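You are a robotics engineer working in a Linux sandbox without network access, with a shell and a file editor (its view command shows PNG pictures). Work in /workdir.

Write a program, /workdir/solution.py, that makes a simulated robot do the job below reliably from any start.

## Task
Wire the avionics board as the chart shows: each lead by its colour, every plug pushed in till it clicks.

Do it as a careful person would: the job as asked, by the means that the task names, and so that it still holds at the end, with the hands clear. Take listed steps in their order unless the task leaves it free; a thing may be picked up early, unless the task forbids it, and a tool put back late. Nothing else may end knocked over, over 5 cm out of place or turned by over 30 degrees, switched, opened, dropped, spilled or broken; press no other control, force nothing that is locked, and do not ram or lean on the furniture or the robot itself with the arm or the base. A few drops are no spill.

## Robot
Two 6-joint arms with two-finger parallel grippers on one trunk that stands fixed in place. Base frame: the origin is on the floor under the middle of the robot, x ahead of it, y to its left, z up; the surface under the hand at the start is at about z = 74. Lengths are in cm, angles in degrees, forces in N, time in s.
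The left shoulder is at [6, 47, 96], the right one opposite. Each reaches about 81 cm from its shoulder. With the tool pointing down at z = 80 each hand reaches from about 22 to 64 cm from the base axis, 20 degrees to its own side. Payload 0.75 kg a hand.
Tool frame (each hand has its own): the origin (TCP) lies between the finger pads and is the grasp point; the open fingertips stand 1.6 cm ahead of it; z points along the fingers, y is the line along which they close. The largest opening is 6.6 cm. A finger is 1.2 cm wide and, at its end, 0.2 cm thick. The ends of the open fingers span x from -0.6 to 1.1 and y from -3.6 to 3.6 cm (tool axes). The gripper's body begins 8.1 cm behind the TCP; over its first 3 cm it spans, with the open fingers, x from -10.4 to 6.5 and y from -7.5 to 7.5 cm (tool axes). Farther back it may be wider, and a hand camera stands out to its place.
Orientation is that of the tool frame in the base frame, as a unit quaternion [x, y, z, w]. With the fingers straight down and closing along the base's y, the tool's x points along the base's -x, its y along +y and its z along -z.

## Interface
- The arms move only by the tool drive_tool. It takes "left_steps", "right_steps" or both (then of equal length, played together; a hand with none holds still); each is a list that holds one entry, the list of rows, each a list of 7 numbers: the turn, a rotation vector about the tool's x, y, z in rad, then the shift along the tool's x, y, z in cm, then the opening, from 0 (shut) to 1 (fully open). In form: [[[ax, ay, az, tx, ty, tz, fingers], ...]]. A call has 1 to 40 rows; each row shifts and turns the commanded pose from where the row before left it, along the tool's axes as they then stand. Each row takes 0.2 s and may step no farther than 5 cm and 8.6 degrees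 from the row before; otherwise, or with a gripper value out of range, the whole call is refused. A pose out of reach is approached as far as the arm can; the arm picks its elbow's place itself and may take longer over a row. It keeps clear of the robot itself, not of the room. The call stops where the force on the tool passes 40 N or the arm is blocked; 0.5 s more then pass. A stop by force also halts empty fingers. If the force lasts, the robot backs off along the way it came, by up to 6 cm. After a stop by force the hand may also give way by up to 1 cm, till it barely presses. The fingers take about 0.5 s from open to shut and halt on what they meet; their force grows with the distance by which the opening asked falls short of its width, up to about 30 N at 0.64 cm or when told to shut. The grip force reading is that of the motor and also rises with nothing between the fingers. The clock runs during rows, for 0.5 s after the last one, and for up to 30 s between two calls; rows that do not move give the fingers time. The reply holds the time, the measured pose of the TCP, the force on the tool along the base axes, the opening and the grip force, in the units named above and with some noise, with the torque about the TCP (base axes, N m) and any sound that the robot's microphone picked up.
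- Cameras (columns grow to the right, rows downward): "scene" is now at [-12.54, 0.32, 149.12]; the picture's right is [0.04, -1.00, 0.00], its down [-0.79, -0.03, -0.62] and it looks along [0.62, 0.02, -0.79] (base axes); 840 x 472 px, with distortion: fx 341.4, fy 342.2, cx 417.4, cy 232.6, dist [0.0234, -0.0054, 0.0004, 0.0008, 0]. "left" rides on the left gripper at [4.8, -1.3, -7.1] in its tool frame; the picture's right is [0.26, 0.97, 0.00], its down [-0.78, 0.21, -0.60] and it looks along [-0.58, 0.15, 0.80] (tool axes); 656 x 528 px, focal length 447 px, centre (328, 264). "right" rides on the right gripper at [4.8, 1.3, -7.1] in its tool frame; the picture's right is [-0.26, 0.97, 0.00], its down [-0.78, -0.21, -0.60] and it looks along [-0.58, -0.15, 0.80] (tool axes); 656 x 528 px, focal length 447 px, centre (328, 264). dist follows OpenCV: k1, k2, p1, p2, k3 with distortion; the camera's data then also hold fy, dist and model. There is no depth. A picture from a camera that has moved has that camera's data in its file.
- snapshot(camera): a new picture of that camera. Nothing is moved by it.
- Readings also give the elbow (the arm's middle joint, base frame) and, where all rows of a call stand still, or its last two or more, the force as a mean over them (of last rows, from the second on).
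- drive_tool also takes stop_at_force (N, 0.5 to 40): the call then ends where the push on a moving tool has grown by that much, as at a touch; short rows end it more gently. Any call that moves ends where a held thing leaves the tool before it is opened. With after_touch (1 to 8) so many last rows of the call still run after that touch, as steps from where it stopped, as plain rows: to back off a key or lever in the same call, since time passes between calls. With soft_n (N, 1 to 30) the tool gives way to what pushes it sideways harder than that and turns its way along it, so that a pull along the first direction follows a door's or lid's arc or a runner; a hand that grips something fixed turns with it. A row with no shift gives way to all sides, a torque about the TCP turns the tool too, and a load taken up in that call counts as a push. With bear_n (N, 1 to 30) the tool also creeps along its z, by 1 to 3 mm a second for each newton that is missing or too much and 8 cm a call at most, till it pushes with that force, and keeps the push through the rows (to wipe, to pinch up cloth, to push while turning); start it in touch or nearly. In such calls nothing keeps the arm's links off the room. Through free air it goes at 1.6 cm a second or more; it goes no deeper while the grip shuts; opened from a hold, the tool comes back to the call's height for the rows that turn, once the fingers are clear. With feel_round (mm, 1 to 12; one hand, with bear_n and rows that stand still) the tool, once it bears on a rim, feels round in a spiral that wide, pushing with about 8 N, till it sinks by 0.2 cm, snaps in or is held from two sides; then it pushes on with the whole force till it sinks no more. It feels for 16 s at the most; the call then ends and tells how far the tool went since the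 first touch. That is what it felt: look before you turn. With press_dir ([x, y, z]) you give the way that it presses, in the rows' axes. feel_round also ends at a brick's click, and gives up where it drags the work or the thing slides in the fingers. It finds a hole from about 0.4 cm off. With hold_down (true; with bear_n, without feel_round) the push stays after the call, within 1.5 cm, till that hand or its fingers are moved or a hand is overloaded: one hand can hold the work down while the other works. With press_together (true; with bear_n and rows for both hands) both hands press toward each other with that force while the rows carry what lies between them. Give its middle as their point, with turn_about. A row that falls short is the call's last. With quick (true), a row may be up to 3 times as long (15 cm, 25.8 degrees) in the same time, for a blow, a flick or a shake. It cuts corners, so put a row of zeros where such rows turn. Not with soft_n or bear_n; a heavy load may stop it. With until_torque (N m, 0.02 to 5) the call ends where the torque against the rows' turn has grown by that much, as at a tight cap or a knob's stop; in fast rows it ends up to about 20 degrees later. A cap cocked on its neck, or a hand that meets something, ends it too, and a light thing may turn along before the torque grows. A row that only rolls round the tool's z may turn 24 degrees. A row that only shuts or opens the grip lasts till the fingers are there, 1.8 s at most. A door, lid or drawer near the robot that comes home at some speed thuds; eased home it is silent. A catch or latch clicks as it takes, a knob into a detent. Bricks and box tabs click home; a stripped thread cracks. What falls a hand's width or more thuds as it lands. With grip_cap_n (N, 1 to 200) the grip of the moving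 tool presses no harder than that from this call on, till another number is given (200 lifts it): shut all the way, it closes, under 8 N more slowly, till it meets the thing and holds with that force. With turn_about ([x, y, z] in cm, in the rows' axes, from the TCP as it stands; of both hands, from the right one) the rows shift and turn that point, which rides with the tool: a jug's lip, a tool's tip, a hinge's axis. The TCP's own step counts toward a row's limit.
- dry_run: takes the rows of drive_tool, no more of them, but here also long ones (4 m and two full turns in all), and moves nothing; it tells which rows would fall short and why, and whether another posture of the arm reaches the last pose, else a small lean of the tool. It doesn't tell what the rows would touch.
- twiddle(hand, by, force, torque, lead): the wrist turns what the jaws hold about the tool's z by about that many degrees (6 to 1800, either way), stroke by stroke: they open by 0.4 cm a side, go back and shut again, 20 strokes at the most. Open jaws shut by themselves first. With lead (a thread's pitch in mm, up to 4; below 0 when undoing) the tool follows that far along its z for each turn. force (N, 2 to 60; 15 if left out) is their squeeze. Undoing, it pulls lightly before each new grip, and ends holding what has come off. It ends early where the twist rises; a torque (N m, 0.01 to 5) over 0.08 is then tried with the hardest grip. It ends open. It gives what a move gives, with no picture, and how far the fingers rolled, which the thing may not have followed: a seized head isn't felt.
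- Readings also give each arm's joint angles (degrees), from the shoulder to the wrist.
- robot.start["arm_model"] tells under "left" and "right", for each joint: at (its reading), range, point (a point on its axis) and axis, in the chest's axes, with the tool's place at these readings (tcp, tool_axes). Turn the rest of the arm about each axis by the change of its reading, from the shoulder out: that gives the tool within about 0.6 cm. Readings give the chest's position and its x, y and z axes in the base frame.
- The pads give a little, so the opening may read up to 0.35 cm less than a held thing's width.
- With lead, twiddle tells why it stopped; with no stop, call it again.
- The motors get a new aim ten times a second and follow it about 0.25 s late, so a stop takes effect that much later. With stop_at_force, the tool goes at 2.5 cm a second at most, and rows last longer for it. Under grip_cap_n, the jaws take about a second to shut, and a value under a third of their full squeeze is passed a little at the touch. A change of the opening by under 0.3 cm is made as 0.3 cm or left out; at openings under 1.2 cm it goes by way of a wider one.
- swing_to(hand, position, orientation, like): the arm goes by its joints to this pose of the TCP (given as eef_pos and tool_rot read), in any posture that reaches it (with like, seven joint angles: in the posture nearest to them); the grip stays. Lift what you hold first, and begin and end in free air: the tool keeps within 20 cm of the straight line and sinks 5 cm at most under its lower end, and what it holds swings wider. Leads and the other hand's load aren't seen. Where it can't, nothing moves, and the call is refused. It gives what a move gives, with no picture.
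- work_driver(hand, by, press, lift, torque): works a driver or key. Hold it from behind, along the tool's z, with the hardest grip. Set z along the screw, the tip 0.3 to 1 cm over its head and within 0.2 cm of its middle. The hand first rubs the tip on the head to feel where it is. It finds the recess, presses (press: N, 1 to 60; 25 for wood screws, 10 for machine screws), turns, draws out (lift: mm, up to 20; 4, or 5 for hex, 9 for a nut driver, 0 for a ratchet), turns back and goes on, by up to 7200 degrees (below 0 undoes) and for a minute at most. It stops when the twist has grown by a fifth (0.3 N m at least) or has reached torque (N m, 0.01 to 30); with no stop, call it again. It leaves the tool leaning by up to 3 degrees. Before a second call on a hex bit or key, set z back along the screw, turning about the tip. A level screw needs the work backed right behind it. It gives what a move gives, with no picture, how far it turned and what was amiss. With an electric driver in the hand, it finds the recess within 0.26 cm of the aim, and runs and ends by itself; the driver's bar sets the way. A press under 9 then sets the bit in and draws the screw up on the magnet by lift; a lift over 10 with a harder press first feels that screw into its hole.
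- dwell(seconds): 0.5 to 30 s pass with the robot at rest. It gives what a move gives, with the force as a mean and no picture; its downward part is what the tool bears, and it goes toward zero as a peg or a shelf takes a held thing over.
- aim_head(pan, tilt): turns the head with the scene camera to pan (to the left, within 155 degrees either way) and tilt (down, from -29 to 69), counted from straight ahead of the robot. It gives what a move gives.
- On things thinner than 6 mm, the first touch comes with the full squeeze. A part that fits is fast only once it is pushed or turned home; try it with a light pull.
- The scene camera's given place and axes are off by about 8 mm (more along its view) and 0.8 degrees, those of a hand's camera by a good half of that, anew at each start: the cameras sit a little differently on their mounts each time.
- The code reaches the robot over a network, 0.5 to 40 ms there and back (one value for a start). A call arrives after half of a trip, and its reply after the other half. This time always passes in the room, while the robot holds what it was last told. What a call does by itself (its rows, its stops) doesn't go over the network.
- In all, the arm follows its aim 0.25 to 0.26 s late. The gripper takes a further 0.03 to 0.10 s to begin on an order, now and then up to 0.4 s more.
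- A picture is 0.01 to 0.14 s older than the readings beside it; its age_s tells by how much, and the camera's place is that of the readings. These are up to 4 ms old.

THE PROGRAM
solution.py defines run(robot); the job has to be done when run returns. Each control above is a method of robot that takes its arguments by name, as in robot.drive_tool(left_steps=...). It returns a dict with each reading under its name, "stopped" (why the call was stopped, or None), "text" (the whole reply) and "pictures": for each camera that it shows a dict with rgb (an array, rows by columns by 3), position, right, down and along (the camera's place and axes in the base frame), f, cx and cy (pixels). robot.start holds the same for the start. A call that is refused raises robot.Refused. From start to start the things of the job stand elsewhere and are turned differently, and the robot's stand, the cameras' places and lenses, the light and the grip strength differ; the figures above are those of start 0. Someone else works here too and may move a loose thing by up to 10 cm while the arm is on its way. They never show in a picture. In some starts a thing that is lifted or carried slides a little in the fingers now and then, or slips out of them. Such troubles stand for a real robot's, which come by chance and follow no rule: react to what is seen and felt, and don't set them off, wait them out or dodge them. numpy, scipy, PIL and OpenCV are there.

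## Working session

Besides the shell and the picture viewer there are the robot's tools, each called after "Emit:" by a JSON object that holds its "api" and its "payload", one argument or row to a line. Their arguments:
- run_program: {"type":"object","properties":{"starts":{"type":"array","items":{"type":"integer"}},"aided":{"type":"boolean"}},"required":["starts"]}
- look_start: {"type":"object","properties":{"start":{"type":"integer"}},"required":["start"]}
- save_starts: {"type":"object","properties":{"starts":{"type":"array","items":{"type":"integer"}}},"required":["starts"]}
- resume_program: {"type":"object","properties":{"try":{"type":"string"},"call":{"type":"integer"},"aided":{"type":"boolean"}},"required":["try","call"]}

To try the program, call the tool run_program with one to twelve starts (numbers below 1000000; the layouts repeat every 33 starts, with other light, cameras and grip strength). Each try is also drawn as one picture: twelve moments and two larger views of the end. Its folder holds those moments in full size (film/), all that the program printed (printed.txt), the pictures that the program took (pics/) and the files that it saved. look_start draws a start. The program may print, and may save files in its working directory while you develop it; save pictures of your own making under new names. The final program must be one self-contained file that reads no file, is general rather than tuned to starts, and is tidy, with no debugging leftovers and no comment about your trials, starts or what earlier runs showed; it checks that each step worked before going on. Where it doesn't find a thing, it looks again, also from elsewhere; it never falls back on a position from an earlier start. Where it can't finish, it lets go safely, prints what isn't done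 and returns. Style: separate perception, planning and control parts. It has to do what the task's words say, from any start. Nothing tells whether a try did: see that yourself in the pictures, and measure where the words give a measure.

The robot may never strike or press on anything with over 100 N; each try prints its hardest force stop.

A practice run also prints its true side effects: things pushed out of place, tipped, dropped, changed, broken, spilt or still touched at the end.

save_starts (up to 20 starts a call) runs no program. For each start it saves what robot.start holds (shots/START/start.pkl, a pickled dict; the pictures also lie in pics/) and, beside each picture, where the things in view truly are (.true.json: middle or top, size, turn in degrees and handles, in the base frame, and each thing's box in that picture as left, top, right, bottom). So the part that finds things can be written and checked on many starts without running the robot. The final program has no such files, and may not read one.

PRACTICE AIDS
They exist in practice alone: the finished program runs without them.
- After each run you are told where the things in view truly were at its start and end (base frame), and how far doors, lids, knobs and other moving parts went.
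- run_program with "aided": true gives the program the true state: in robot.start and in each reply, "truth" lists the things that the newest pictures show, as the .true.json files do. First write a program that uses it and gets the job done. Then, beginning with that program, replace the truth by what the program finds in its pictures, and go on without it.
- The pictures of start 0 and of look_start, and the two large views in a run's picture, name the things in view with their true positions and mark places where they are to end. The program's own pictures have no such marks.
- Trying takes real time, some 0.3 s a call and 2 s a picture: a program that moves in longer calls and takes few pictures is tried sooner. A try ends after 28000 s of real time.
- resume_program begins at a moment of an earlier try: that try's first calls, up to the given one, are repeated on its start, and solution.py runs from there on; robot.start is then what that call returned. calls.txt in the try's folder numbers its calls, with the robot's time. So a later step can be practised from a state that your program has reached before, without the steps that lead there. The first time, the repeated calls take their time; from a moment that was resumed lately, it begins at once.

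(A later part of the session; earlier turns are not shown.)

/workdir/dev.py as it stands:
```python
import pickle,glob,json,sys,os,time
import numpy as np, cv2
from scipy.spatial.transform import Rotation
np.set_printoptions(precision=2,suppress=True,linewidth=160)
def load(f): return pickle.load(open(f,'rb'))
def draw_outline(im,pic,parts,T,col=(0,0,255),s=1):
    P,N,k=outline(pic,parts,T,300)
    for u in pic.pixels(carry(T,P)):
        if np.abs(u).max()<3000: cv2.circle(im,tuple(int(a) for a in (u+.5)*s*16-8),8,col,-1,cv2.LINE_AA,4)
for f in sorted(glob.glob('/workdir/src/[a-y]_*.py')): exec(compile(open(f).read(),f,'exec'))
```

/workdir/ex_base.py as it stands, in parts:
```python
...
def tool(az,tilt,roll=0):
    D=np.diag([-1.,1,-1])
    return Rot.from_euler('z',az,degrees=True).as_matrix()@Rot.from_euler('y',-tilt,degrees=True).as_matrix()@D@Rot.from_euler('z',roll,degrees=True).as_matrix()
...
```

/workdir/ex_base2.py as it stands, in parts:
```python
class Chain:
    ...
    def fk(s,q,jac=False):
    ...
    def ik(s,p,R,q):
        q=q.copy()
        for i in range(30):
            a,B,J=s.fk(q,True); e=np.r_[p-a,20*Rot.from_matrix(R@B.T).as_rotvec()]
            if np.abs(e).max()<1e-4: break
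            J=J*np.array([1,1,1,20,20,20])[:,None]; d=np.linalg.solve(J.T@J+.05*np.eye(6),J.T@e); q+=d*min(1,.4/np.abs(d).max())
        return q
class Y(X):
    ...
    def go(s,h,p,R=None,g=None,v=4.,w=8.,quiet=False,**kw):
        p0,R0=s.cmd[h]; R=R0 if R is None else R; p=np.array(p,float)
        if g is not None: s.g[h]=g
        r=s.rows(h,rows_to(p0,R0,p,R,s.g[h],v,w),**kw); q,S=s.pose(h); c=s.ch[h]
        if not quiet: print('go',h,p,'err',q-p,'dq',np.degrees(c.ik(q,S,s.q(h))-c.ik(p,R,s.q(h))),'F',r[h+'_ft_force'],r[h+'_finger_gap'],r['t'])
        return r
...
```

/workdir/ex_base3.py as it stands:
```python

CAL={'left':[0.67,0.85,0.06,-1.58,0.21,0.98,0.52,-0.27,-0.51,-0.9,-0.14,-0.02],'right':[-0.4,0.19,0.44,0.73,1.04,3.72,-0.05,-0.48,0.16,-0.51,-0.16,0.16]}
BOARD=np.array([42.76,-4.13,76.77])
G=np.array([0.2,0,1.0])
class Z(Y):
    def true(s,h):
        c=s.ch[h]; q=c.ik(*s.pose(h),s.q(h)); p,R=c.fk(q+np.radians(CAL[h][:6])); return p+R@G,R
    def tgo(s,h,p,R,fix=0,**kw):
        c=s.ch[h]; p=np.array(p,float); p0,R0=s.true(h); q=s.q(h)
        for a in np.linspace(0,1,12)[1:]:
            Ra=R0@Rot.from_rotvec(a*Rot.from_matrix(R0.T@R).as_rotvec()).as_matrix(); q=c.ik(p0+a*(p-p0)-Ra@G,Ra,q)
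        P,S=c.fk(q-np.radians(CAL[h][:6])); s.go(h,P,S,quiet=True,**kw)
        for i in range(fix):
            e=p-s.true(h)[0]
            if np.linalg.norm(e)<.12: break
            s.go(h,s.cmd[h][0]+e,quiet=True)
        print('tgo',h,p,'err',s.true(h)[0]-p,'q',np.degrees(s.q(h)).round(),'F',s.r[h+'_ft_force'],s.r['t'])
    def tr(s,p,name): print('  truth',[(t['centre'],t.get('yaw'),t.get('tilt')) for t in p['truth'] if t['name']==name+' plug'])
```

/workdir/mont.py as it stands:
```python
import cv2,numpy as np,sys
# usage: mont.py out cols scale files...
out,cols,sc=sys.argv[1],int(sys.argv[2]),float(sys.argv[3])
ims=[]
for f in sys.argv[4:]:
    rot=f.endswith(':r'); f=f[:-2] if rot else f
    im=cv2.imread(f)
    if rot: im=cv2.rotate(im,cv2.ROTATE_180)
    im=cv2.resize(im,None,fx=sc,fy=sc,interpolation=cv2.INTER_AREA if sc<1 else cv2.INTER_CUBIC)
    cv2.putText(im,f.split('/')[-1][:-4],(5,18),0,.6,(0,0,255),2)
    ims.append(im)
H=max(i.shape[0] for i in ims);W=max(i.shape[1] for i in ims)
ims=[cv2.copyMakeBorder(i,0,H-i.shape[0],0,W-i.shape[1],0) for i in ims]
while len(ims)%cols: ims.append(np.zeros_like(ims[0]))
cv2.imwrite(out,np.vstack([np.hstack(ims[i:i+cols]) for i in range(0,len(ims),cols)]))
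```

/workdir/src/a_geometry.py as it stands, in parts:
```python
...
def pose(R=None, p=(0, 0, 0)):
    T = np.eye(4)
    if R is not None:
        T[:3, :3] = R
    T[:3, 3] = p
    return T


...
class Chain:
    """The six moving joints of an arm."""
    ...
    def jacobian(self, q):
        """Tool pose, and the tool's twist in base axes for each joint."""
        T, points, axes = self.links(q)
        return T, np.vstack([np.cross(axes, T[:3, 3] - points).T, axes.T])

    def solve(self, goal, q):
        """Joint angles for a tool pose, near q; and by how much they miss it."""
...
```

View /workdir/start0/pics/000_scene.png

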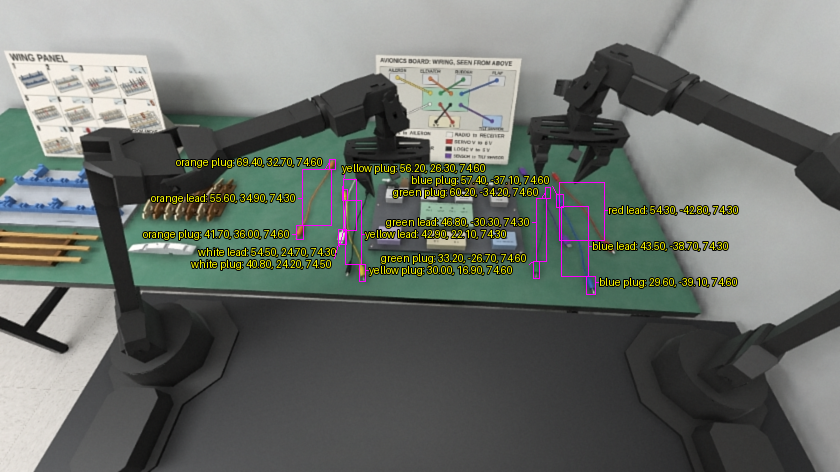

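```bash
cd /workdir; python mont.py v/m.png 3 0.75 $(for i in 1 3 5 7 9 11 13 15 17 19 21 23; do echo shots/$i/pics/000_scene.png; done); ls runs/007_start17 runs/009_start17; cat shots/0/pics/000_scene.true.json | head -c 2500
```

```text
runs/007_start17:
a0.pkl
a0.png
a1.pkl
a1.png
a2.pkl
a2.png
a3.pkl
a3.png
a4.pkl
a4.png
a5.pkl
a5.png
a6.pkl
a6.png
a7.pkl
a7.png
a8.pkl
a8.png
a9.pkl
a9.png
calls.txt
film
film.png
log.pkl
pics
printed.txt
solution.py

runs/009_start17:
calls.txt
film
film.png
fl0.pkl
fl0.png
fl10.pkl
fl10.png
fl3.pkl
fl3.png
fl6.pkl
fl6.png
fr0.pkl
fr0.png
fr10.pkl
fr10.png
fr3.pkl
fr3.png
fr6.pkl
fr6.png
pics
printed.txt
red0.pkl
red0.png
red1.pkl
red1.png
red2.pkl
red2.png
red3.pkl
red3.png
sc.pkl
sc.png
solution.py
white0.pkl
white0.png
white1.pkl
white1.png
white2.pkl
white2.png
white3.pkl
white3.png
white4.pkl
white4.png
{"time_s": 0.0, "things": [{"name": "yellow lead", "centre": [42.9, 22.1, 74.3], "corners": [[32.2, 17.6, 74.6], [32.2, 17.6, 74.6], [54.0, 25.5, 74.6], [54.0, 25.5, 74.6]], "top_z": 74.6, "box": [345, 200, 361, 264]}, {"name": "yellow plug", "centre": [30.0, 16.9, 74.6], "size": [1.2, 1.2, 4.9], "yaw": -71.0, "tilt": 90, "foot_top_z": [74.0, 75.2], "box": [359, 264, 365, 281]}, {"name": "yellow plug", "centre": [56.2, 26.3, 74.6], "size": [1.2, 1.2, 4.9], "yaw": -72.0, "tilt": 90, "foot_top_z": [74.0, 75.2], "box": [342, 189, 347, 200]}, {"name": "green lead", "centre": [46.8, -30.3, 74.3], "corners": [[35.5, -27.1, 74.6], [58.0, -33.3, 74.6], [58.0, -33.3, 74.6], [35.5, -27.1, 74.6]], "top_z": 74.6, "box": [536, 198, 546, 261]}, {"name": "green plug", "centre": [33.2, -26.7, 74.6], "size": [1.2, 1.2, 4.9], "yaw": -101.0, "tilt": 90, "foot_top_z": [74.0, 75.2], "box": [533, 261, 539, 278]}, {"name": "green plug", "centre": [60.2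, -34.2, 74.6], "size": [1.2, 1.2, 4.9], "yaw": -112.0, "tilt": 90, "foot_top_z": [74.0, 75.2], "box": [545, 187, 550, 198]}, {"name": "orange lead", "centre": [55.6, 34.9, 74.3], "corners": [[44.1, 35.7, 74.6], [67.1, 33.0, 74.6], [67.1, 33.0, 74.6], [44.1, 35.7, 74.6]], "top_z": 74.6, "box": [302, 169, 331, 225]}, {"name": "orange plug", "centre": [41.7, 36.0, 74.6], "size": [1.2, 1.2, 4.9], "yaw": -97.0, "tilt": 90, "foot_top_z": [74.0, 75.2], "box": [296, 225, 303, 239]}, {"name": "orange plug", "centre": [69.4, 32.7, 74.6], "size": [1.2, 1.2, 4.9], "yaw": -97.0, "tilt": 90, "foot_top_z": [74.0, 75.2], "box": [329, 159, 335, 169]}, {"name": "blue lead", "centre": [43.5, -38.7, 74.3], "corners": [[31.9, -39.0, 74.6], [31.9, -39.0, 74.6], [55.1, -37.2, 74.6], [55.1, -37.2, 74.6]], "top_z": 74.6, "box": [561, 206, 588, 276]}, {"name": "blue plug", "centre": [29.6, -39.1, 74.6], "size": [1.2, 1.2, 4.9], "yaw": -86.0, "tilt": 90, "foot_top_z": [74.0, 75.2], "box": [586, 276, 595, 294]}, {"name": "blue plug", "centre": [57.4, -37.1, 74.6], "size": [1.2, 1.2, 4.9], "yaw": -86.0, "tilt": 90, "foot_top_z": [74.0, 75.2], "box": [556, 194, 563, 207]}, {"name": "white lead", "centre": [54.5, 24.7, 74.3], "corners": [[42.9, 24.2, 74.5], [42.9, 24.2, 74.5], [66.1, 24.1, 74.5], [66.1, 24.1, 74.5]], "top_z": 74.5, "box": [343, 179, 356, 230]}, {"name": "white plug", "centre": [40.8, 24.2, 74.5], "size": [1.7, 1.0, 4.4], "yaw": -90.0, "tilt": 90, "foot_top_z": [74.0, 75.0], "box": [338, 229, 346, 244]}, {"name": "white plug", "centre": [68.2, 2
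```

View /workdir/v/m.png

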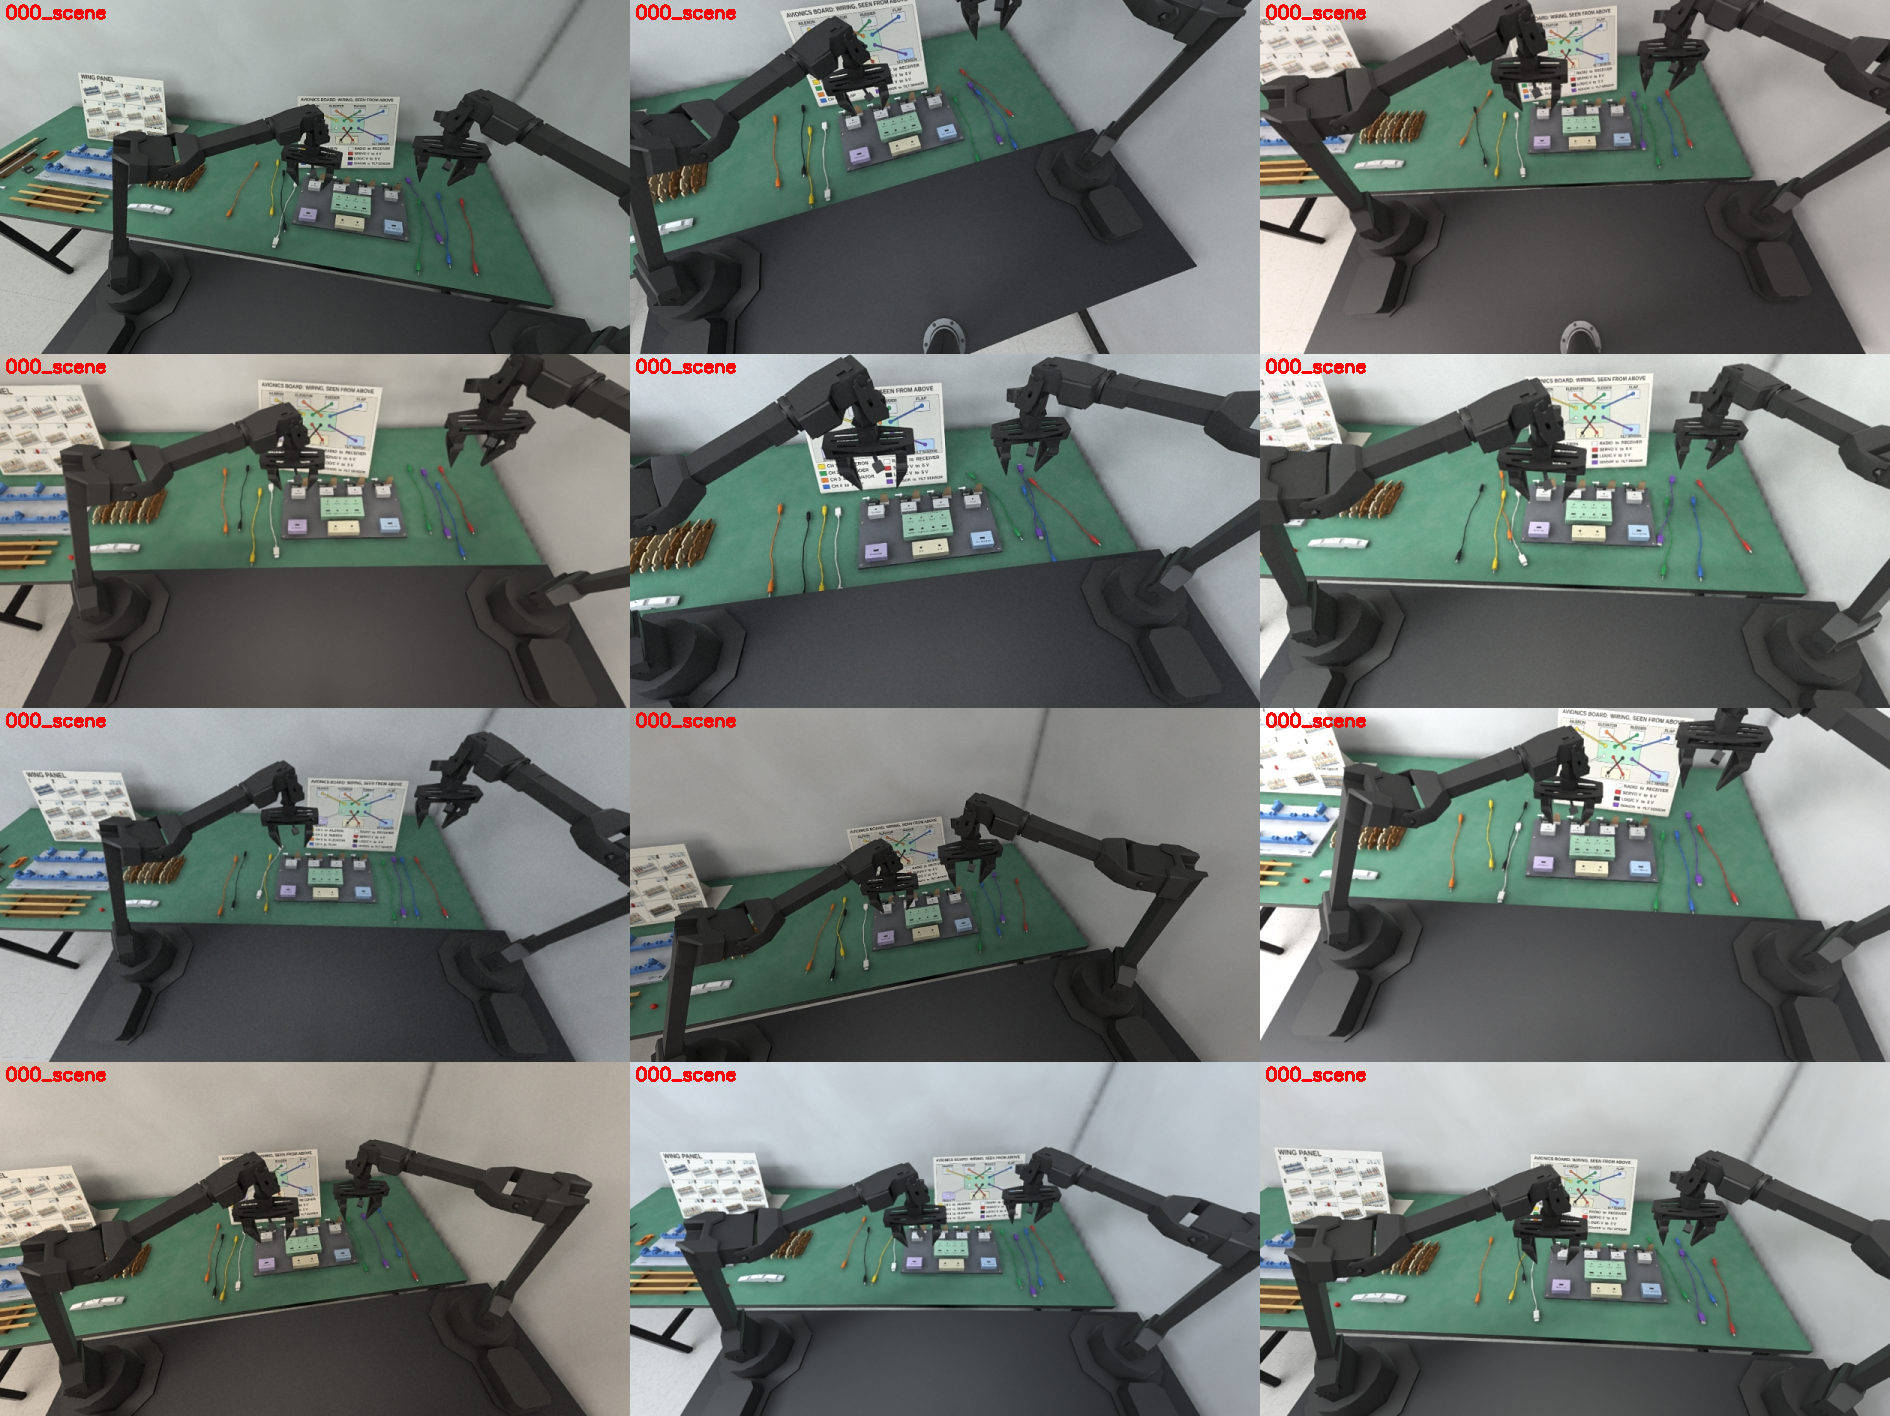

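```bash
cd /workdir; python mont.py v/m.png 4 0.7 runs/007_start17/a{0,2,3,5,7,8,9}.png:r runs/008_start17/b0.png:r runs/009_start17/{red1,red3,white1,white3}.png:r; ls runs/008_start17; cat runs/009_start17/solution.py | tail -30
```

```text
b0.pkl
b0.png
b1.pkl
b1.png
b2.pkl
b2.png
b3.pkl
b3.png
b4.pkl
b4.png
b5.pkl
b5.png
calls.txt
film
film.png
pics
printed.txt
solution.py
    def tgo(s,h,p,R,fix=0,**kw):
        c=s.ch[h]; p=np.array(p,float); p0,R0=s.true(h); q=s.q(h)
        for a in np.linspace(0,1,12)[1:]:
            Ra=R0@Rot.from_rotvec(a*Rot.from_matrix(R0.T@R).as_rotvec()).as_matrix(); q=c.ik(p0+a*(p-p0)-Ra@G,Ra,q)
        P,S=c.fk(q-np.radians(CAL[h][:6])); s.go(h,P,S,quiet=True,**kw)
        for i in range(fix):
            e=p-s.true(h)[0]
            if np.linalg.norm(e)<.12: break
            s.go(h,s.cmd[h][0]+e,quiet=True)
        print('tgo',h,p,'err',s.true(h)[0]-p,'q',np.degrees(s.q(h)).round(),'F',s.r[h+'_ft_force'],s.r['t'])
    def tr(s,p,name): print('  truth',[(t['centre'],t.get('yaw'),t.get('tilt')) for t in p['truth'] if t['name']==name+' plug'])
def run(robot):
    x=Z(robot)
    x.go('left',[30,25,100],tool(-30,0))
    for h,sg in(('right',1),('left',-1)):
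        x.go(h,[30,-25*sg,112],tool(20*sg,75))
        for g in (1,.6,.3,0): x.grip(h,g); x.snap(h,'f%s%d'%(h[0],g*10))
        x.go(h,[30,-30*sg,100],tool(0,0),g=1)
    p=x.snap('scene','sc')
    h='right'
    for n,P,az,g in(('red',[27.8,-46.5,74.6],11,.45),):
        R=tool(az,-40); P=np.array(P)
        x.tgo(h,P+[2,0,8],R,g=g); x.snap(h,n+'0'); x.tgo(h,P+[0,0,1],R,fix=2); x.snap(h,n+'1'); x.tgo(h,P+[0,0,2],tool(az,-10),fix=2); x.snap(h,n+'2')
        x.tgo(h,P+[8,8,12],R,g=1); x.snap(h,n+'3')
    h='left'
    for n,P,az,g in(('white',[24.7,22.6,74.5],-4,.5),):
        R=tool(az,-40); P=np.array(P)
        x.tgo(h,P+[2,0,8],R,g=g); x.snap(h,n+'0'); x.tgo(h,P+[0,0,1],R,fix=2); x.snap(h,n+'1'); x.tgo(h,P+[0,0,2],tool(az,-10),fix=2); x.snap(h,n+'2')
        x.tgo(h,P+[0,0,2.5],tool(az-60,10),g=1,fix=1); x.snap(h,n+'3')
        x.tgo(h,P+[8,8,14],R,g=1); x.snap(h,n+'4')
```

View /workdir/v/m.png

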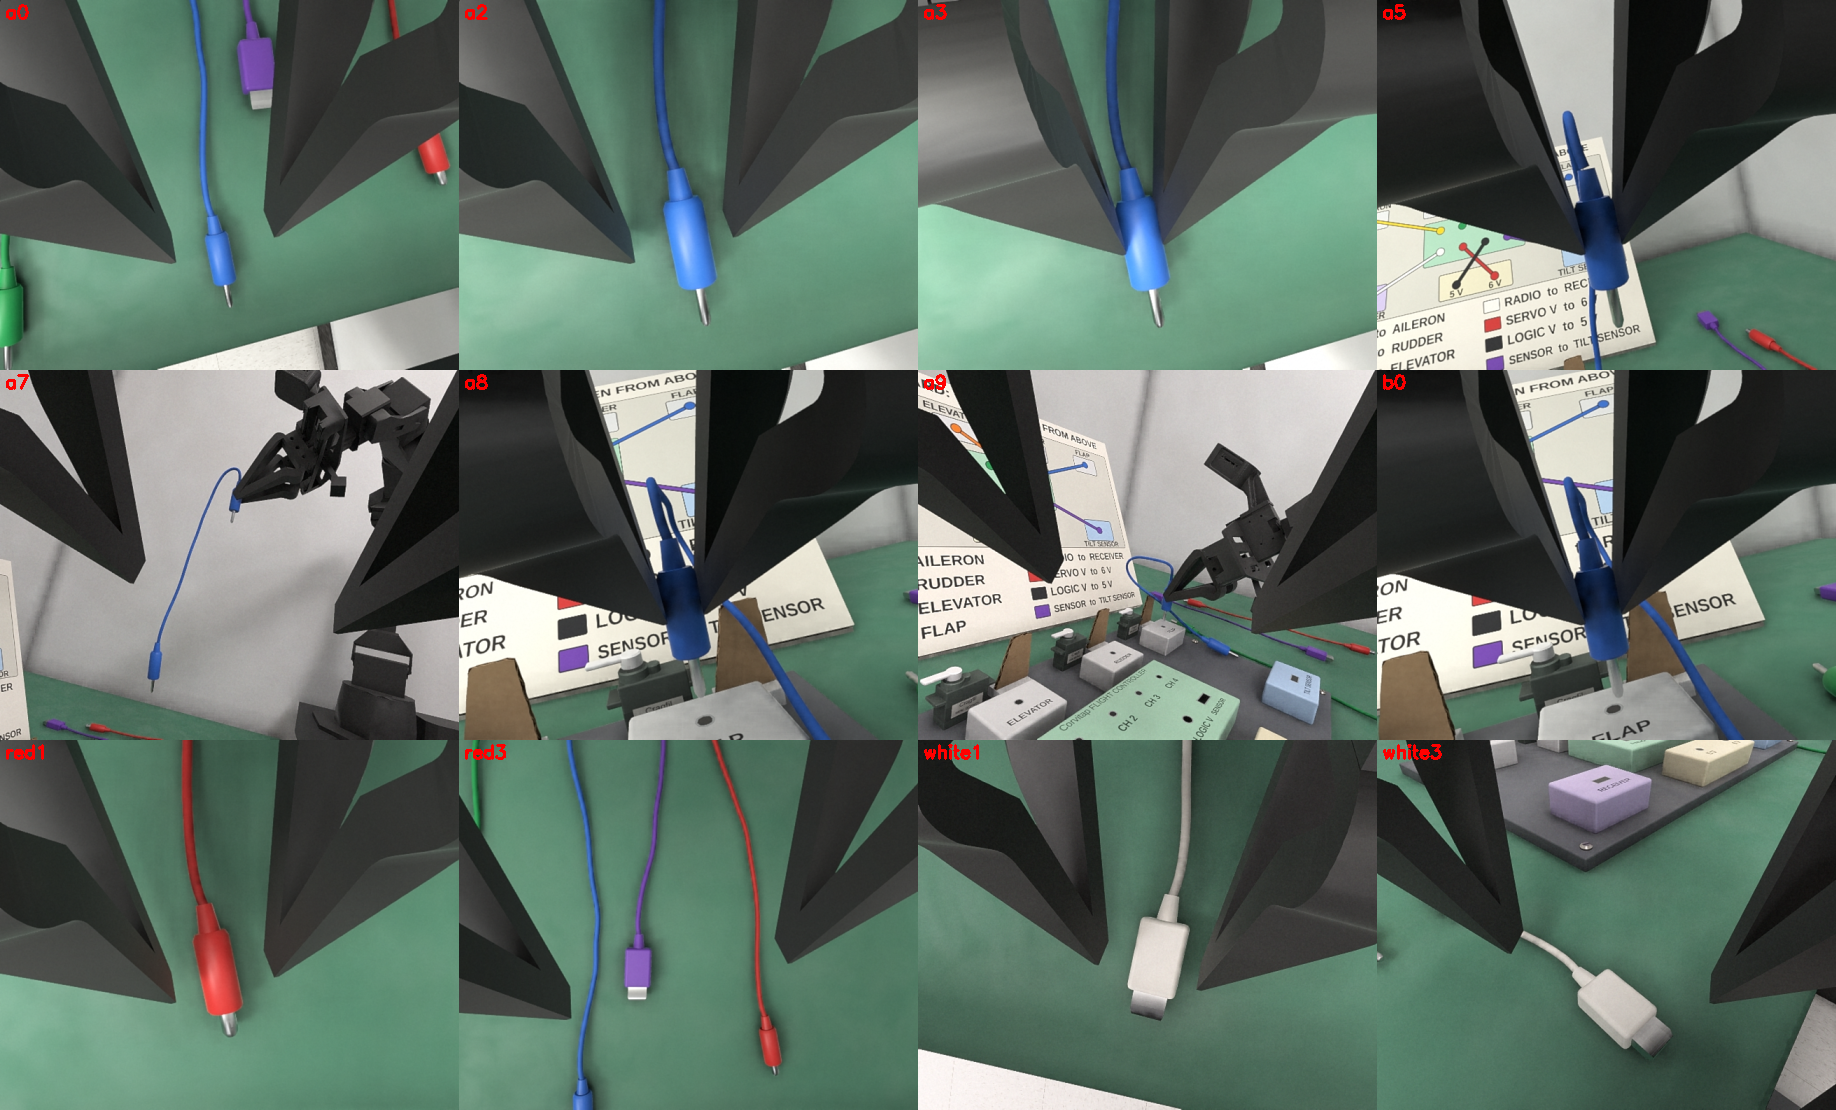

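```bash
cd /workdir
cat > t9.py <<'E'
exec(open('dev.py').read())
for run in ('006','007'):
    log,am=load(f'runs/{run}_start17/log.pkl')
    ch={h:Chain(am[h],pose(None,[0,0,96.])) for h in am}; last={}
    for h,cmd,meas,q,F,Tq in log:
        c=ch[h]; qm,_=c.solve(pose(meas[1],meas[0]),q); qc,_=c.solve(pose(cmd[1],cmd[0]),q)
        J=c.jacobian(qm)[1]
        if h in last: print(h[0],'moved',np.degrees(qm-last[h]).round(1),'\tlag',np.degrees(qc-qm).round(2),'\tJz',J[2,1:5].round(0),'tau',(J.T@np.r_[F,np.array(Tq)*100]/100).round(1))
        last[h]=qm
E
python t9.py | cut -c1-200 | head -70
```

```text
r moved [ -2.   31.  -52.4   4.7  45.  -30.1] 	lag [ 0.    1.12 -1.58 -0.07  0.75 -0.15] 	Jz [-49. -27.   0.   3.] tau [ 0.4  0.1  1.   0.2  0.8 -0. ]
r moved [ 15.5 -11.9  43.8 -28.6 -57.2  90.3] 	lag [ 0.43 -0.53  0.36 -0.68 -0.25  0.89] 	Jz [-48. -31.  -5.  -5.] tau [ 0.3 -0.  -0.8 -0.  -0.4  0. ]
r moved [ -1.7  19.1 -34.9   3.4  31.7  24.6] 	lag [-0.16  0.76 -1.51  0.36  0.68  0.01] 	Jz [-53. -29.  -7.  -0.] tau [-0.3  0.7  1.7  0.2  1.  -0. ]
r moved [ 12.  -11.1   7.    9.8  -0.6 -30.9] 	lag [-0.17 -1.7  -0.07  0.58 -0.09 -0.55] 	Jz [-51. -31.  -5.  -2.] tau [ 0.2  0.8 -0.3  0.  -0.7 -0. ]
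r moved [ -39.3   -9.1   29.2   53.1  -34.1 -156.9] 	lag [ 0.18  0.38 -0.33  0.46  0.11 -0.23] 	Jz [-49. -33.   5.  -4.] tau [-0.1  0.   1.1 -0.2  0.5 -0. ]
r moved [ 42.9  20.3 -36.4 -73.3  39.7 202.8] 	lag [ 0.07  0.43 -1.05  0.82  0.62  0.08] 	Jz [-52. -28. -10.   2.] tau [-0.8  0.3  1.4  0.1  1.  -0. ]
r moved [ -25.3  -21.7   41.1   44.7  -50.7 -141.1] 	lag [ 0.06 -0.97  0.22  0.82  0.01 -0.12] 	Jz [-48. -33.   1.  -9.] tau [-0.2  0.3 -1.2 -0.  -0.7 -0. ]
r moved [ -7.1  14.1 -34.   -8.9  47.2  32.2] 	lag [-0.1   0.43 -0.52 -0.13  0.22  0.1 ] 	Jz [-50. -29.   0.  -0.] tau [-0.1  0.7  1.7 -0.   1.   0. ]
r moved [  3.    1.6  -8.6   0.3   4.  -28. ] 	lag [ 0.18  0.1  -0.17  0.31 -0.04 -0.21] 	Jz [-53. -31.   0.  -1.] tau [ 0.3 -0.1  1.1  0.1  0.9  0. ]
r moved [ -3.2   2.3 -10.3  -5.4  19.5  -8.7] 	lag [ 0.1  -0.46  0.58 -0.1   0.12 -0.33] 	Jz [-50. -27.  -2.   3.] tau [ 0.   0.2  1.6  0.1  1.4 -0. ]
r moved [ 30.5 -14.   39.6 -28.5 -44.2  90.2] 	lag [0.44 0.08 0.14 0.13 0.3  0.46] 	Jz [-48. -31.  -7.  -2.] tau [ 0.3 -1.  -1.1 -0.1 -0.2  0. ]
r moved [-31.6 -10.   -7.   33.3  27.4 -91.4] 	lag [ 0.56  0.5  -1.22  0.27  0.74  0.33] 	Jz [-42. -29.   0.  -0.] tau [-0.2  0.7  1.3 -0.2  0.5 -0. ]
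r moved [  0.5   0.   13.6  12.2 -31.8   5.7] 	lag [ 0.44 -0.23 -0.04  0.34 -0.36  0.62] 	Jz [-46. -33.   3.  -6.] tau [-0.3 -0.3 -1.2 -0.  -0.7 -0.1]
r moved [ 30.7   9.8  -3.5 -46.9   2.6 108.9] 	lag [ 0.29  0.64 -0.84  0.27  0.24  0.45] 	Jz [-47. -30.  -7.  -1.] tau [-0.1  0.   1.2  0.3  0.6  0.1]
r moved [ -35.1    4.9  -15.8   39.1   15.8 -131.9] 	lag [ 0.05  0.49 -0.41  0.08  0.07 -0.32] 	Jz [-49. -29.   1.  -2.] tau [ 0.4  0.8  1.8  0.   0.9 -0. ]
r moved [ 18.1  16.  -25.9  -7.1   8.2  89.7] 	lag [ 0.04  0.42 -0.68 -0.17  0.24  0.45] 	Jz [-57. -32.  -1.  -2.] tau [0.1 0.6 1.7 0.1 1.2 0. ]
r moved [-2.7 -4.6 -4.7  9.2 21.1  4.7] 	lag [-0.18 -2.03  0.46  0.57 -0.12  0.17] 	Jz [-52. -28.   2.   2.] tau [ 0.   0.7 -0.3 -0.  -0.7  0. ]
r moved [ -9.6 -12.2  20.1  -7.3 -10.  -51.6] 	lag [ 0.04 -1.01 -0.15  0.03 -0.09 -0.11] 	Jz [-47. -28.  -0.   1.] tau [-0.1  0.2 -1.5  0.1 -1.2  0. ]
r moved [ 27.6  23.2 -19.1 -32.6  -9.5 107.9] 	lag [-0.17  0.3  -0.62 -0.2   0.19  0.29] 	Jz [-57. -31. -10.   0.] tau [-0.3  1.1  1.8  0.4  1.2  0. ]
r moved [ -20.7  -49.8   77.    20.4  -52.4 -100.1] 	lag [ 0.66 -0.82  0.37 -0.27 -0.12  1.07] 	Jz [-38. -32.  -1.  -9.] tau [ 0.3  0.5 -0.8  0.  -0.4 -0. ]
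r moved [-23.8  18.1 -29.6  34.1  28.9 -68.1] 	lag [ 0.31  0.22  0.19 -0.3  -0.66  0.69] 	Jz [-45. -30.   5.  -3.] tau [ 0.3 -0.1  1.  -0.1  0.6 -0.1]
r moved [ 18.6   5.3   6.9  35.8 -46.4   5.2] 	lag [  3.52   3.26  -1.02 -25.15  -8.57  31.64] 	Jz [-54. -36.   1.  -7.] tau [-0.  -1.  -0.1 -0.   0.1 -0. ]
r moved [ 0.6  0.  -0.  -3.9 -0.2  4.6] 	lag [ 4.28  2.34 -1.17 -6.08 -8.16 12.79] 	Jz [-54. -36.   0.  -8.] tau [-0.4 -0.2 -0.3 -0.  -0.2 -0. ]
r moved [ -0.5   0.7  -0.   13.8  -0.3 -14.9] 	lag [  4.06   3.05  -0.27 -36.64  -9.45  44.09] 	Jz [-54. -36.   0.  -5.] tau [-0.3 -0.6 -0.5 -0.  -0.1 -0. ]
r moved [ -3.2   1.5  -2.7 -10.4   2.3   9.7] 	lag [  4.03   2.56  -0.33 -41.83  -9.28  47.74] 	Jz [-55. -36.   1.  -7.] tau [-0.6 -0.7  0.5 -0.  -0.1  0. ]
r moved [ 2.9 -1.6  3.8 -0.8 -2.   1.6] 	lag [  4.27   1.59  -0.19 -23.93  -9.47  31.25] 	Jz [-53. -35.   1.  -7.] tau [-0.1  1.3 -0.3 -0.1 -0.1 -0.1]
r moved [-1.5 -0.  -1.4 -1.9  0.8  1.1] 	lag [  3.94   2.86  -0.76 -30.28  -9.06  37.15] 	Jz [-54. -36.   1.  -8.] tau [ 0.  -0.8  0.4 -0.   0.1 -0. ]
r moved [  1.3  -3.2   1.8 -28.9   1.1  30.3] 	lag [  4.44   1.25   0.04  26.06  -9.1  -19.48] 	Jz [-53. -36.   0. -12.] tau [-0.3  0.7 -0.7  0.  -0.4  0. ]
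r moved [ -1.6   4.6  -2.1  49.6  -1.  -51.9] 	lag [   3.92    2.76   -0.5   122.5     3.37 -114.93] 	Jz [-54. -35.   1.  -3.] tau [ 0.1 -0.9 -0.3 -0.   0.1 -0. ]
r moved [  1.9  -0.9   1.4 -23.9  -1.2  26.5] 	lag [  4.32   1.36  -0.49 -16.26  -9.04  22.83] 	Jz [-53. -35.   0.  -8.] tau [-0.   1.1 -0.6  0.1 -0.2  0.1]
r moved [ -1.1  -2.1   0.2 -13.5   1.7  12.6] 	lag [ 4.24  1.1   0.64 -5.03 -9.4  11.63] 	Jz [-53. -36.   1. -11.] tau [-0.2  0.6 -0.8  0.  -0.4  0. ]
r moved [-0.1  1.8 -1.5  5.6 -0.2 -6.4] 	lag [  3.95   2.65  -0.54 -16.34  -9.72  23.53] 	Jz [-53. -36.   1. -10.] tau [-0.2 -0.6  0.4 -0.   0.2  0. ]
r moved [ -1.4  -1.7   3.8  25.1  -0.1 -26.5] 	lag [   4.22    1.26    0.58  125.62    3.75 -117.78] 	Jz [-52. -35.   1.  -4.] tau [-0.2  0.3 -1.   0.  -0.2 -0. ]
r moved [  2.    0.5  -0.5  12.2  -1.4 -10.2] 	lag [   4.26    2.75   -0.92  124.6     5.56 -117.38] 	Jz [-52. -35.   1.  -2.] tau [-0.  -0.8  0.4 -0.1  0.1 -0.1]
r moved [-1.4  2.3 -2.5 -1.4  0.4  0.3] 	lag [   3.93    2.42   -0.51  116.73    4.66 -109.66] 	Jz [-53. -35.   1.  -2.] tau [ 0.3 -0.5  0.2 -0.   0.1 -0. ]
r moved [  1.4   1.   -2.2 -18.5  -0.2  20.3] 	lag [  4.08   2.36  -1.13 -29.04  -8.63  35.35] 	Jz [-54. -36.   1.  -7.] tau [ 0.4 -1.3  0.1  0.   0.2  0. ]
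r moved [ -0.5  -0.4   0.1 -13.4   0.9  12.9] 	lag [  3.88   0.57   0.31 -17.    -8.66  23.32] 	Jz [-54. -36.   1.  -9.] tau [-0.1  0.5 -0.5  0.  -0.2  0. ]
r moved [  1.2  -0.8   0.8 -13.   -0.2  13.8] 	lag [ 4.06  0.97 -0.02  5.12 -9.06  1.28] 	Jz [-54. -35.   0. -11.] tau [-0.3  1.  -0.7  0.  -0.3  0. ]
r moved [ -0.2   0.6   0.    9.1  -1.  -10.1] 	lag [  3.52   2.8   -0.59 -17.05  -9.44  23.97] 	Jz [-54. -35.   0. -10.] tau [ 0.  -0.7  0.2 -0.1  0.1 -0.1]
r moved [-0.3 -0.1  0.  -7.6  0.7  8.1] 	lag [ 3.78  1.17 -0.26 -3.98 -8.95 10.34] 	Jz [-54. -35.   0. -11.] tau [-0.2  1.3 -0.1  0.  -0.2  0. ]
r moved [ 0.  -0.5  0.  -8.6  0.2  8.6] 	lag [ 4.04  1.19  0.1   6.86 -9.19 -0.32] 	Jz [-54. -35.   0. -12.] tau [ 0.3  1.  -0.3  0.  -0.1  0. ]
r moved [ 0.  -0.3  0.  -3.4  0.5  2.9] 	lag [ 3.76  1.09  0.12 10.33 -9.34 -3.51] 	Jz [-53. -35.   0. -12.] tau [-0.3  1.1 -0.2  0.  -0.2  0.1]
r moved [ 0.5  0.   0.  -2.8 -0.2  3.2] 	lag [ 3.98  1.7  -0.26 16.09 -9.68 -9.17] 	Jz [-53. -35.   0. -13.] tau [-0.1  1.1  0.5  0.   0.3  0. ]
r moved [-0.1 -0.1  0.   0.9 -0.4 -1.3] 	lag [ 3.63  1.89  0.39  8.44 -9.79 -1.45] 	Jz [-54. -35.   0. -13.] tau [-0.7  0.1 -0.2  0.  -0.1  0. ]
r moved [-0.4  0.  -0.3  6.5 -0.  -6.7] 	lag [ 3.7   2.29 -0.46  3.2  -9.05  3.74] 	Jz [-54. -36.   0. -12.] tau [ 0.3 -0.7 -0.   0.  -0.   0. ]
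r moved [ 0.3 -0.  -0.  -7.1  0.3  7.7] 	lag [ 3.98  1.23  0.39 15.35 -9.33 -8.7 ] 	Jz [-54. -36.   0. -13.] tau [-0.3  0.8 -0.7  0.1 -0.4  0.1]
r moved [ 0.1  0.   0.  -3.1 -0.1  2.8] 	lag [ 3.57  2.06 -0.12 14.72 -9.37 -8.01] 	Jz [-54. -36.   0. -13.] tau [ 0.1  0.3  0.1 -0.   0.1 -0. ]
r moved [-0.3 -0.   0.   3.1  0.2 -3.3] 	lag [ 3.59  1.66  0.13 10.72 -9.32 -4.01] 	Jz [-54. -36.   0. -13.] tau [ 0.5  0.7 -0.1  0.  -0.1 -0. ]
r moved [ 0.6  0.   0.4 -0.2 -0.4  0.6] 	lag [ 3.82  1.73  0.02 13.97 -9.5  -7.2 ] 	Jz [-53. -35.   0. -13.] tau [-0.3  0.5 -0.5  0.1 -0.1  0.1]
r moved [-0.5 -0.  -0.2 -1.1  0.4  0.5] 	lag [ 3.41  1.71 -0.13 11.59 -9.21 -4.88] 	Jz [-53. -35.   0. -13.] tau [ 0.4  0.1  0.6 -0.   0.2 -0. ]
r moved [ 0.6  0.   0.   1.2 -0.7 -0.6] 	lag [ 3.68  2.57 -0.21 11.92 -9.52 -5.13] 	Jz [-54. -36.   0. -13.] tau [ 0.3 -0.4 -0.   0.   0.1  0. ]
r moved [-0.1 -0.1  0.  -3.3  0.9  3.3] 	lag [  3.51   1.07   0.13  19.9   -9.35 -13.32] 	Jz [-53. -35.   0. -13.] tau [-0.   1.3  0.5  0.   0.1  0. ]
r moved [-14.3 -30.2  -4.8 -20.3  83.5  18.6] 	lag [ 3.63 -5.61  9.8   3.04 -9.84  7.58] 	Jz [-31. -28.  -1.   2.] tau [ 0.2  0.5  0.5  0.2 -0.1 -0. ]
l moved [ 25.7  48.5 -45.4  -6.7 -17.7  33.8] 	lag [-0.11  0.5  -0.8   0.05  0.57 -0.16] 	Jz [-57. -34.  -2.  -5.] tau [-0.2  0.9  1.8  0.   1.   0. ]
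l moved [ 21.4   2.1   3.6 -31.    5.7  61.7] 	lag [-0.18  0.84 -0.8   0.04  0.14  0.18] 	Jz [-54. -31. -10.   0.] tau [-0.7  0.8  1.7  0.4  1.   0. ]
l moved [ -46.3  -11.9   10.1   48.6   -6.3 -164.3] 	lag [ 0.17  0.69 -1.06 -0.4   0.6   0.21] 	Jz [-52. -32.   3.  -4.] tau [ 0.4  0.6  1.6 -0.1  0.9 -0. ]
l moved [ 20.1   1.3   8.1 -11.2 -25.4  58.1] 	lag [ 0.01  1.    0.13 -0.86 -0.64  0.91] 	Jz [-55. -36.   0.  -9.] tau [ 0.3 -1.3 -1.4  0.1 -0.5  0. ]
l moved [ -1.1  10.  -29.1  -0.5  44.9  10.7] 	lag [-0.05  0.76 -0.69  0.17  0.36  0.32] 	Jz [-54. -30.  -0.  -1.] tau [-0.4  0.1  1.3 -0.1  1.1  0. ]
l moved [ -3.8  -2.1  10.6   0.9 -13.2   0.7] 	lag [ 0.27 -0.82  0.27  0.08 -0.4   0.56] 	Jz [-54. -31.   0.  -2.] tau [-0.5  0.3 -1.5 -0.1 -1.3  0. ]
l moved [  5.3   4.5 -13.6  -2.2   9.2  17.8] 	lag [-0.05  0.77 -0.93 -0.5   0.43  0.61] 	Jz [-56. -32.  -1.  -2.] tau [-0.   0.9  1.9  0.1  1.3  0. ]
l moved [ -4.  -23.8  31.1   3.2 -10.8 -23.7] 	lag [ 0.02 -0.76  0.66  0.14 -0.52 -0.04] 	Jz [-47. -32.   1.  -3.] tau [ 0.3 -0.1 -1.3  0.1 -0.8 -0. ]
l moved [ 10.5  23.4 -24.9 -15.7  -1.1  45.1] 	lag [ 0.03  0.65 -0.85 -0.65  0.39  0.58] 	Jz [-58. -33.  -4.  -4.] tau [-0.1  0.8  1.8  0.2  1.1  0. ]
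l moved [-13.2  -4.   10.2  26.   -9.4 -94.8] 	lag [ 0.13 -0.16 -0.51 -0.21  0.04  0.24] 	Jz [-56. -33.   3.  -5.] tau [ 0.8  0.5  1.1  0.1  0.6 -0.1]
l moved [-15.2 -47.3  39.  -11.3  23.4  53.4] 	lag [ 0.46 -0.76  0.44 -0.77  0.96  0.9 ] 	Jz [-30. -29.   0.  -0.] tau [ 0.1 -0.  -1.3  0.1 -1.   0. ]
r moved [ 1.2  5.8  3.5  1.7 -9.2 -1.8] 	lag [-0.08  0.61  0.56  0.   -0.29 -0.22] 	Jz [-24.  -4.   2.  12.] tau [ 0.2 -0.7 -0.6  0.2  0.1 -0. ]
r moved [-0.   0.2  1.   0.1 -1.  -0.4] 	lag [-0.13  0.53  0.68 -0.01 -0.42 -0.15] 	Jz [-24.  -3.   2.  12.] tau [ 0.1 -0.6 -0.9  0.2 -0.1  0. ]
r moved [ 0.   2.5 -0.9  0.1 -1.1 -0.2] 	lag [-0.09  0.57 -0.08  0.03 -0.26 -0.17] 	Jz [-24.  -2.   2.  12.] tau [ 0.2  0.1  1.1 -0.   0.8  0. ]
r moved [-0.1  0.4  0.   0.1 -0.4 -0.3] 	lag [-0.08  0.56 -0.03 -0.07 -0.28 -0.09] 	Jz [-24.  -2.   2.  12.] tau [ 0.2  0.4  1.2 -0.1  0.7 -0. ]
r moved [ 0.   0.1 -0.1  0.   0.  -0.1] 	lag [-0.12  0.42  0.05 -0.09 -0.32  0.  ] 	Jz [-24.  -2.   2.  12.] tau [ 0.3 -0.7  1.5 -0.   1.3  0. ]
r moved [-2.4 -7.9 -7.7 -2.7 16.6  2.6] 	lag [ 0.02 -0.86 -0.31 -0.29  0.13  0.56] 	Jz [-27.  -8.   3.  12.] tau [ 0.2  0.8  0.5  0.  -0.3  0. ]
```

```bash
cd /workdir; cat ex_base.py ex_base2.py ex_base3.py > solution.py; cat >> solution.py <<'E'
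def run(robot):
    x=Y(robot)
    x.go('left',[30,25,100],tool(-30,0)); out=[]
    h='right'; c=x.ch[h]
    for P,R in (([45,-12,90],tool(0,50)),([30,-38,85],tool(0,-40))):
        x.go(h,P,R); q0=c.ik(np.array(P,float),R,x.q(h))
        def log(qc): out.append((qc-q0,c.ik(*x.pose(h),x.q(h))-q0,x.r['t'],x.r[h+'_ft_force']))
        log(q0)
        for i in range(3): x.r=robot.dwell(seconds=0.5); log(q0)
        for a in list(np.arange(.25,2.1,.25))+list(np.arange(1.75,-1.1,-.25))+[1,1,-1,-1,0]:
            q=q0+np.radians(a); x.go(h,*c.fk(q),quiet=True); log(q)
    for a,b,t,F in out: print(np.degrees(a[0]).round(2),np.degrees(b),'lag',np.degrees(a-b),t,F)
E
```

```text
(no output)
```

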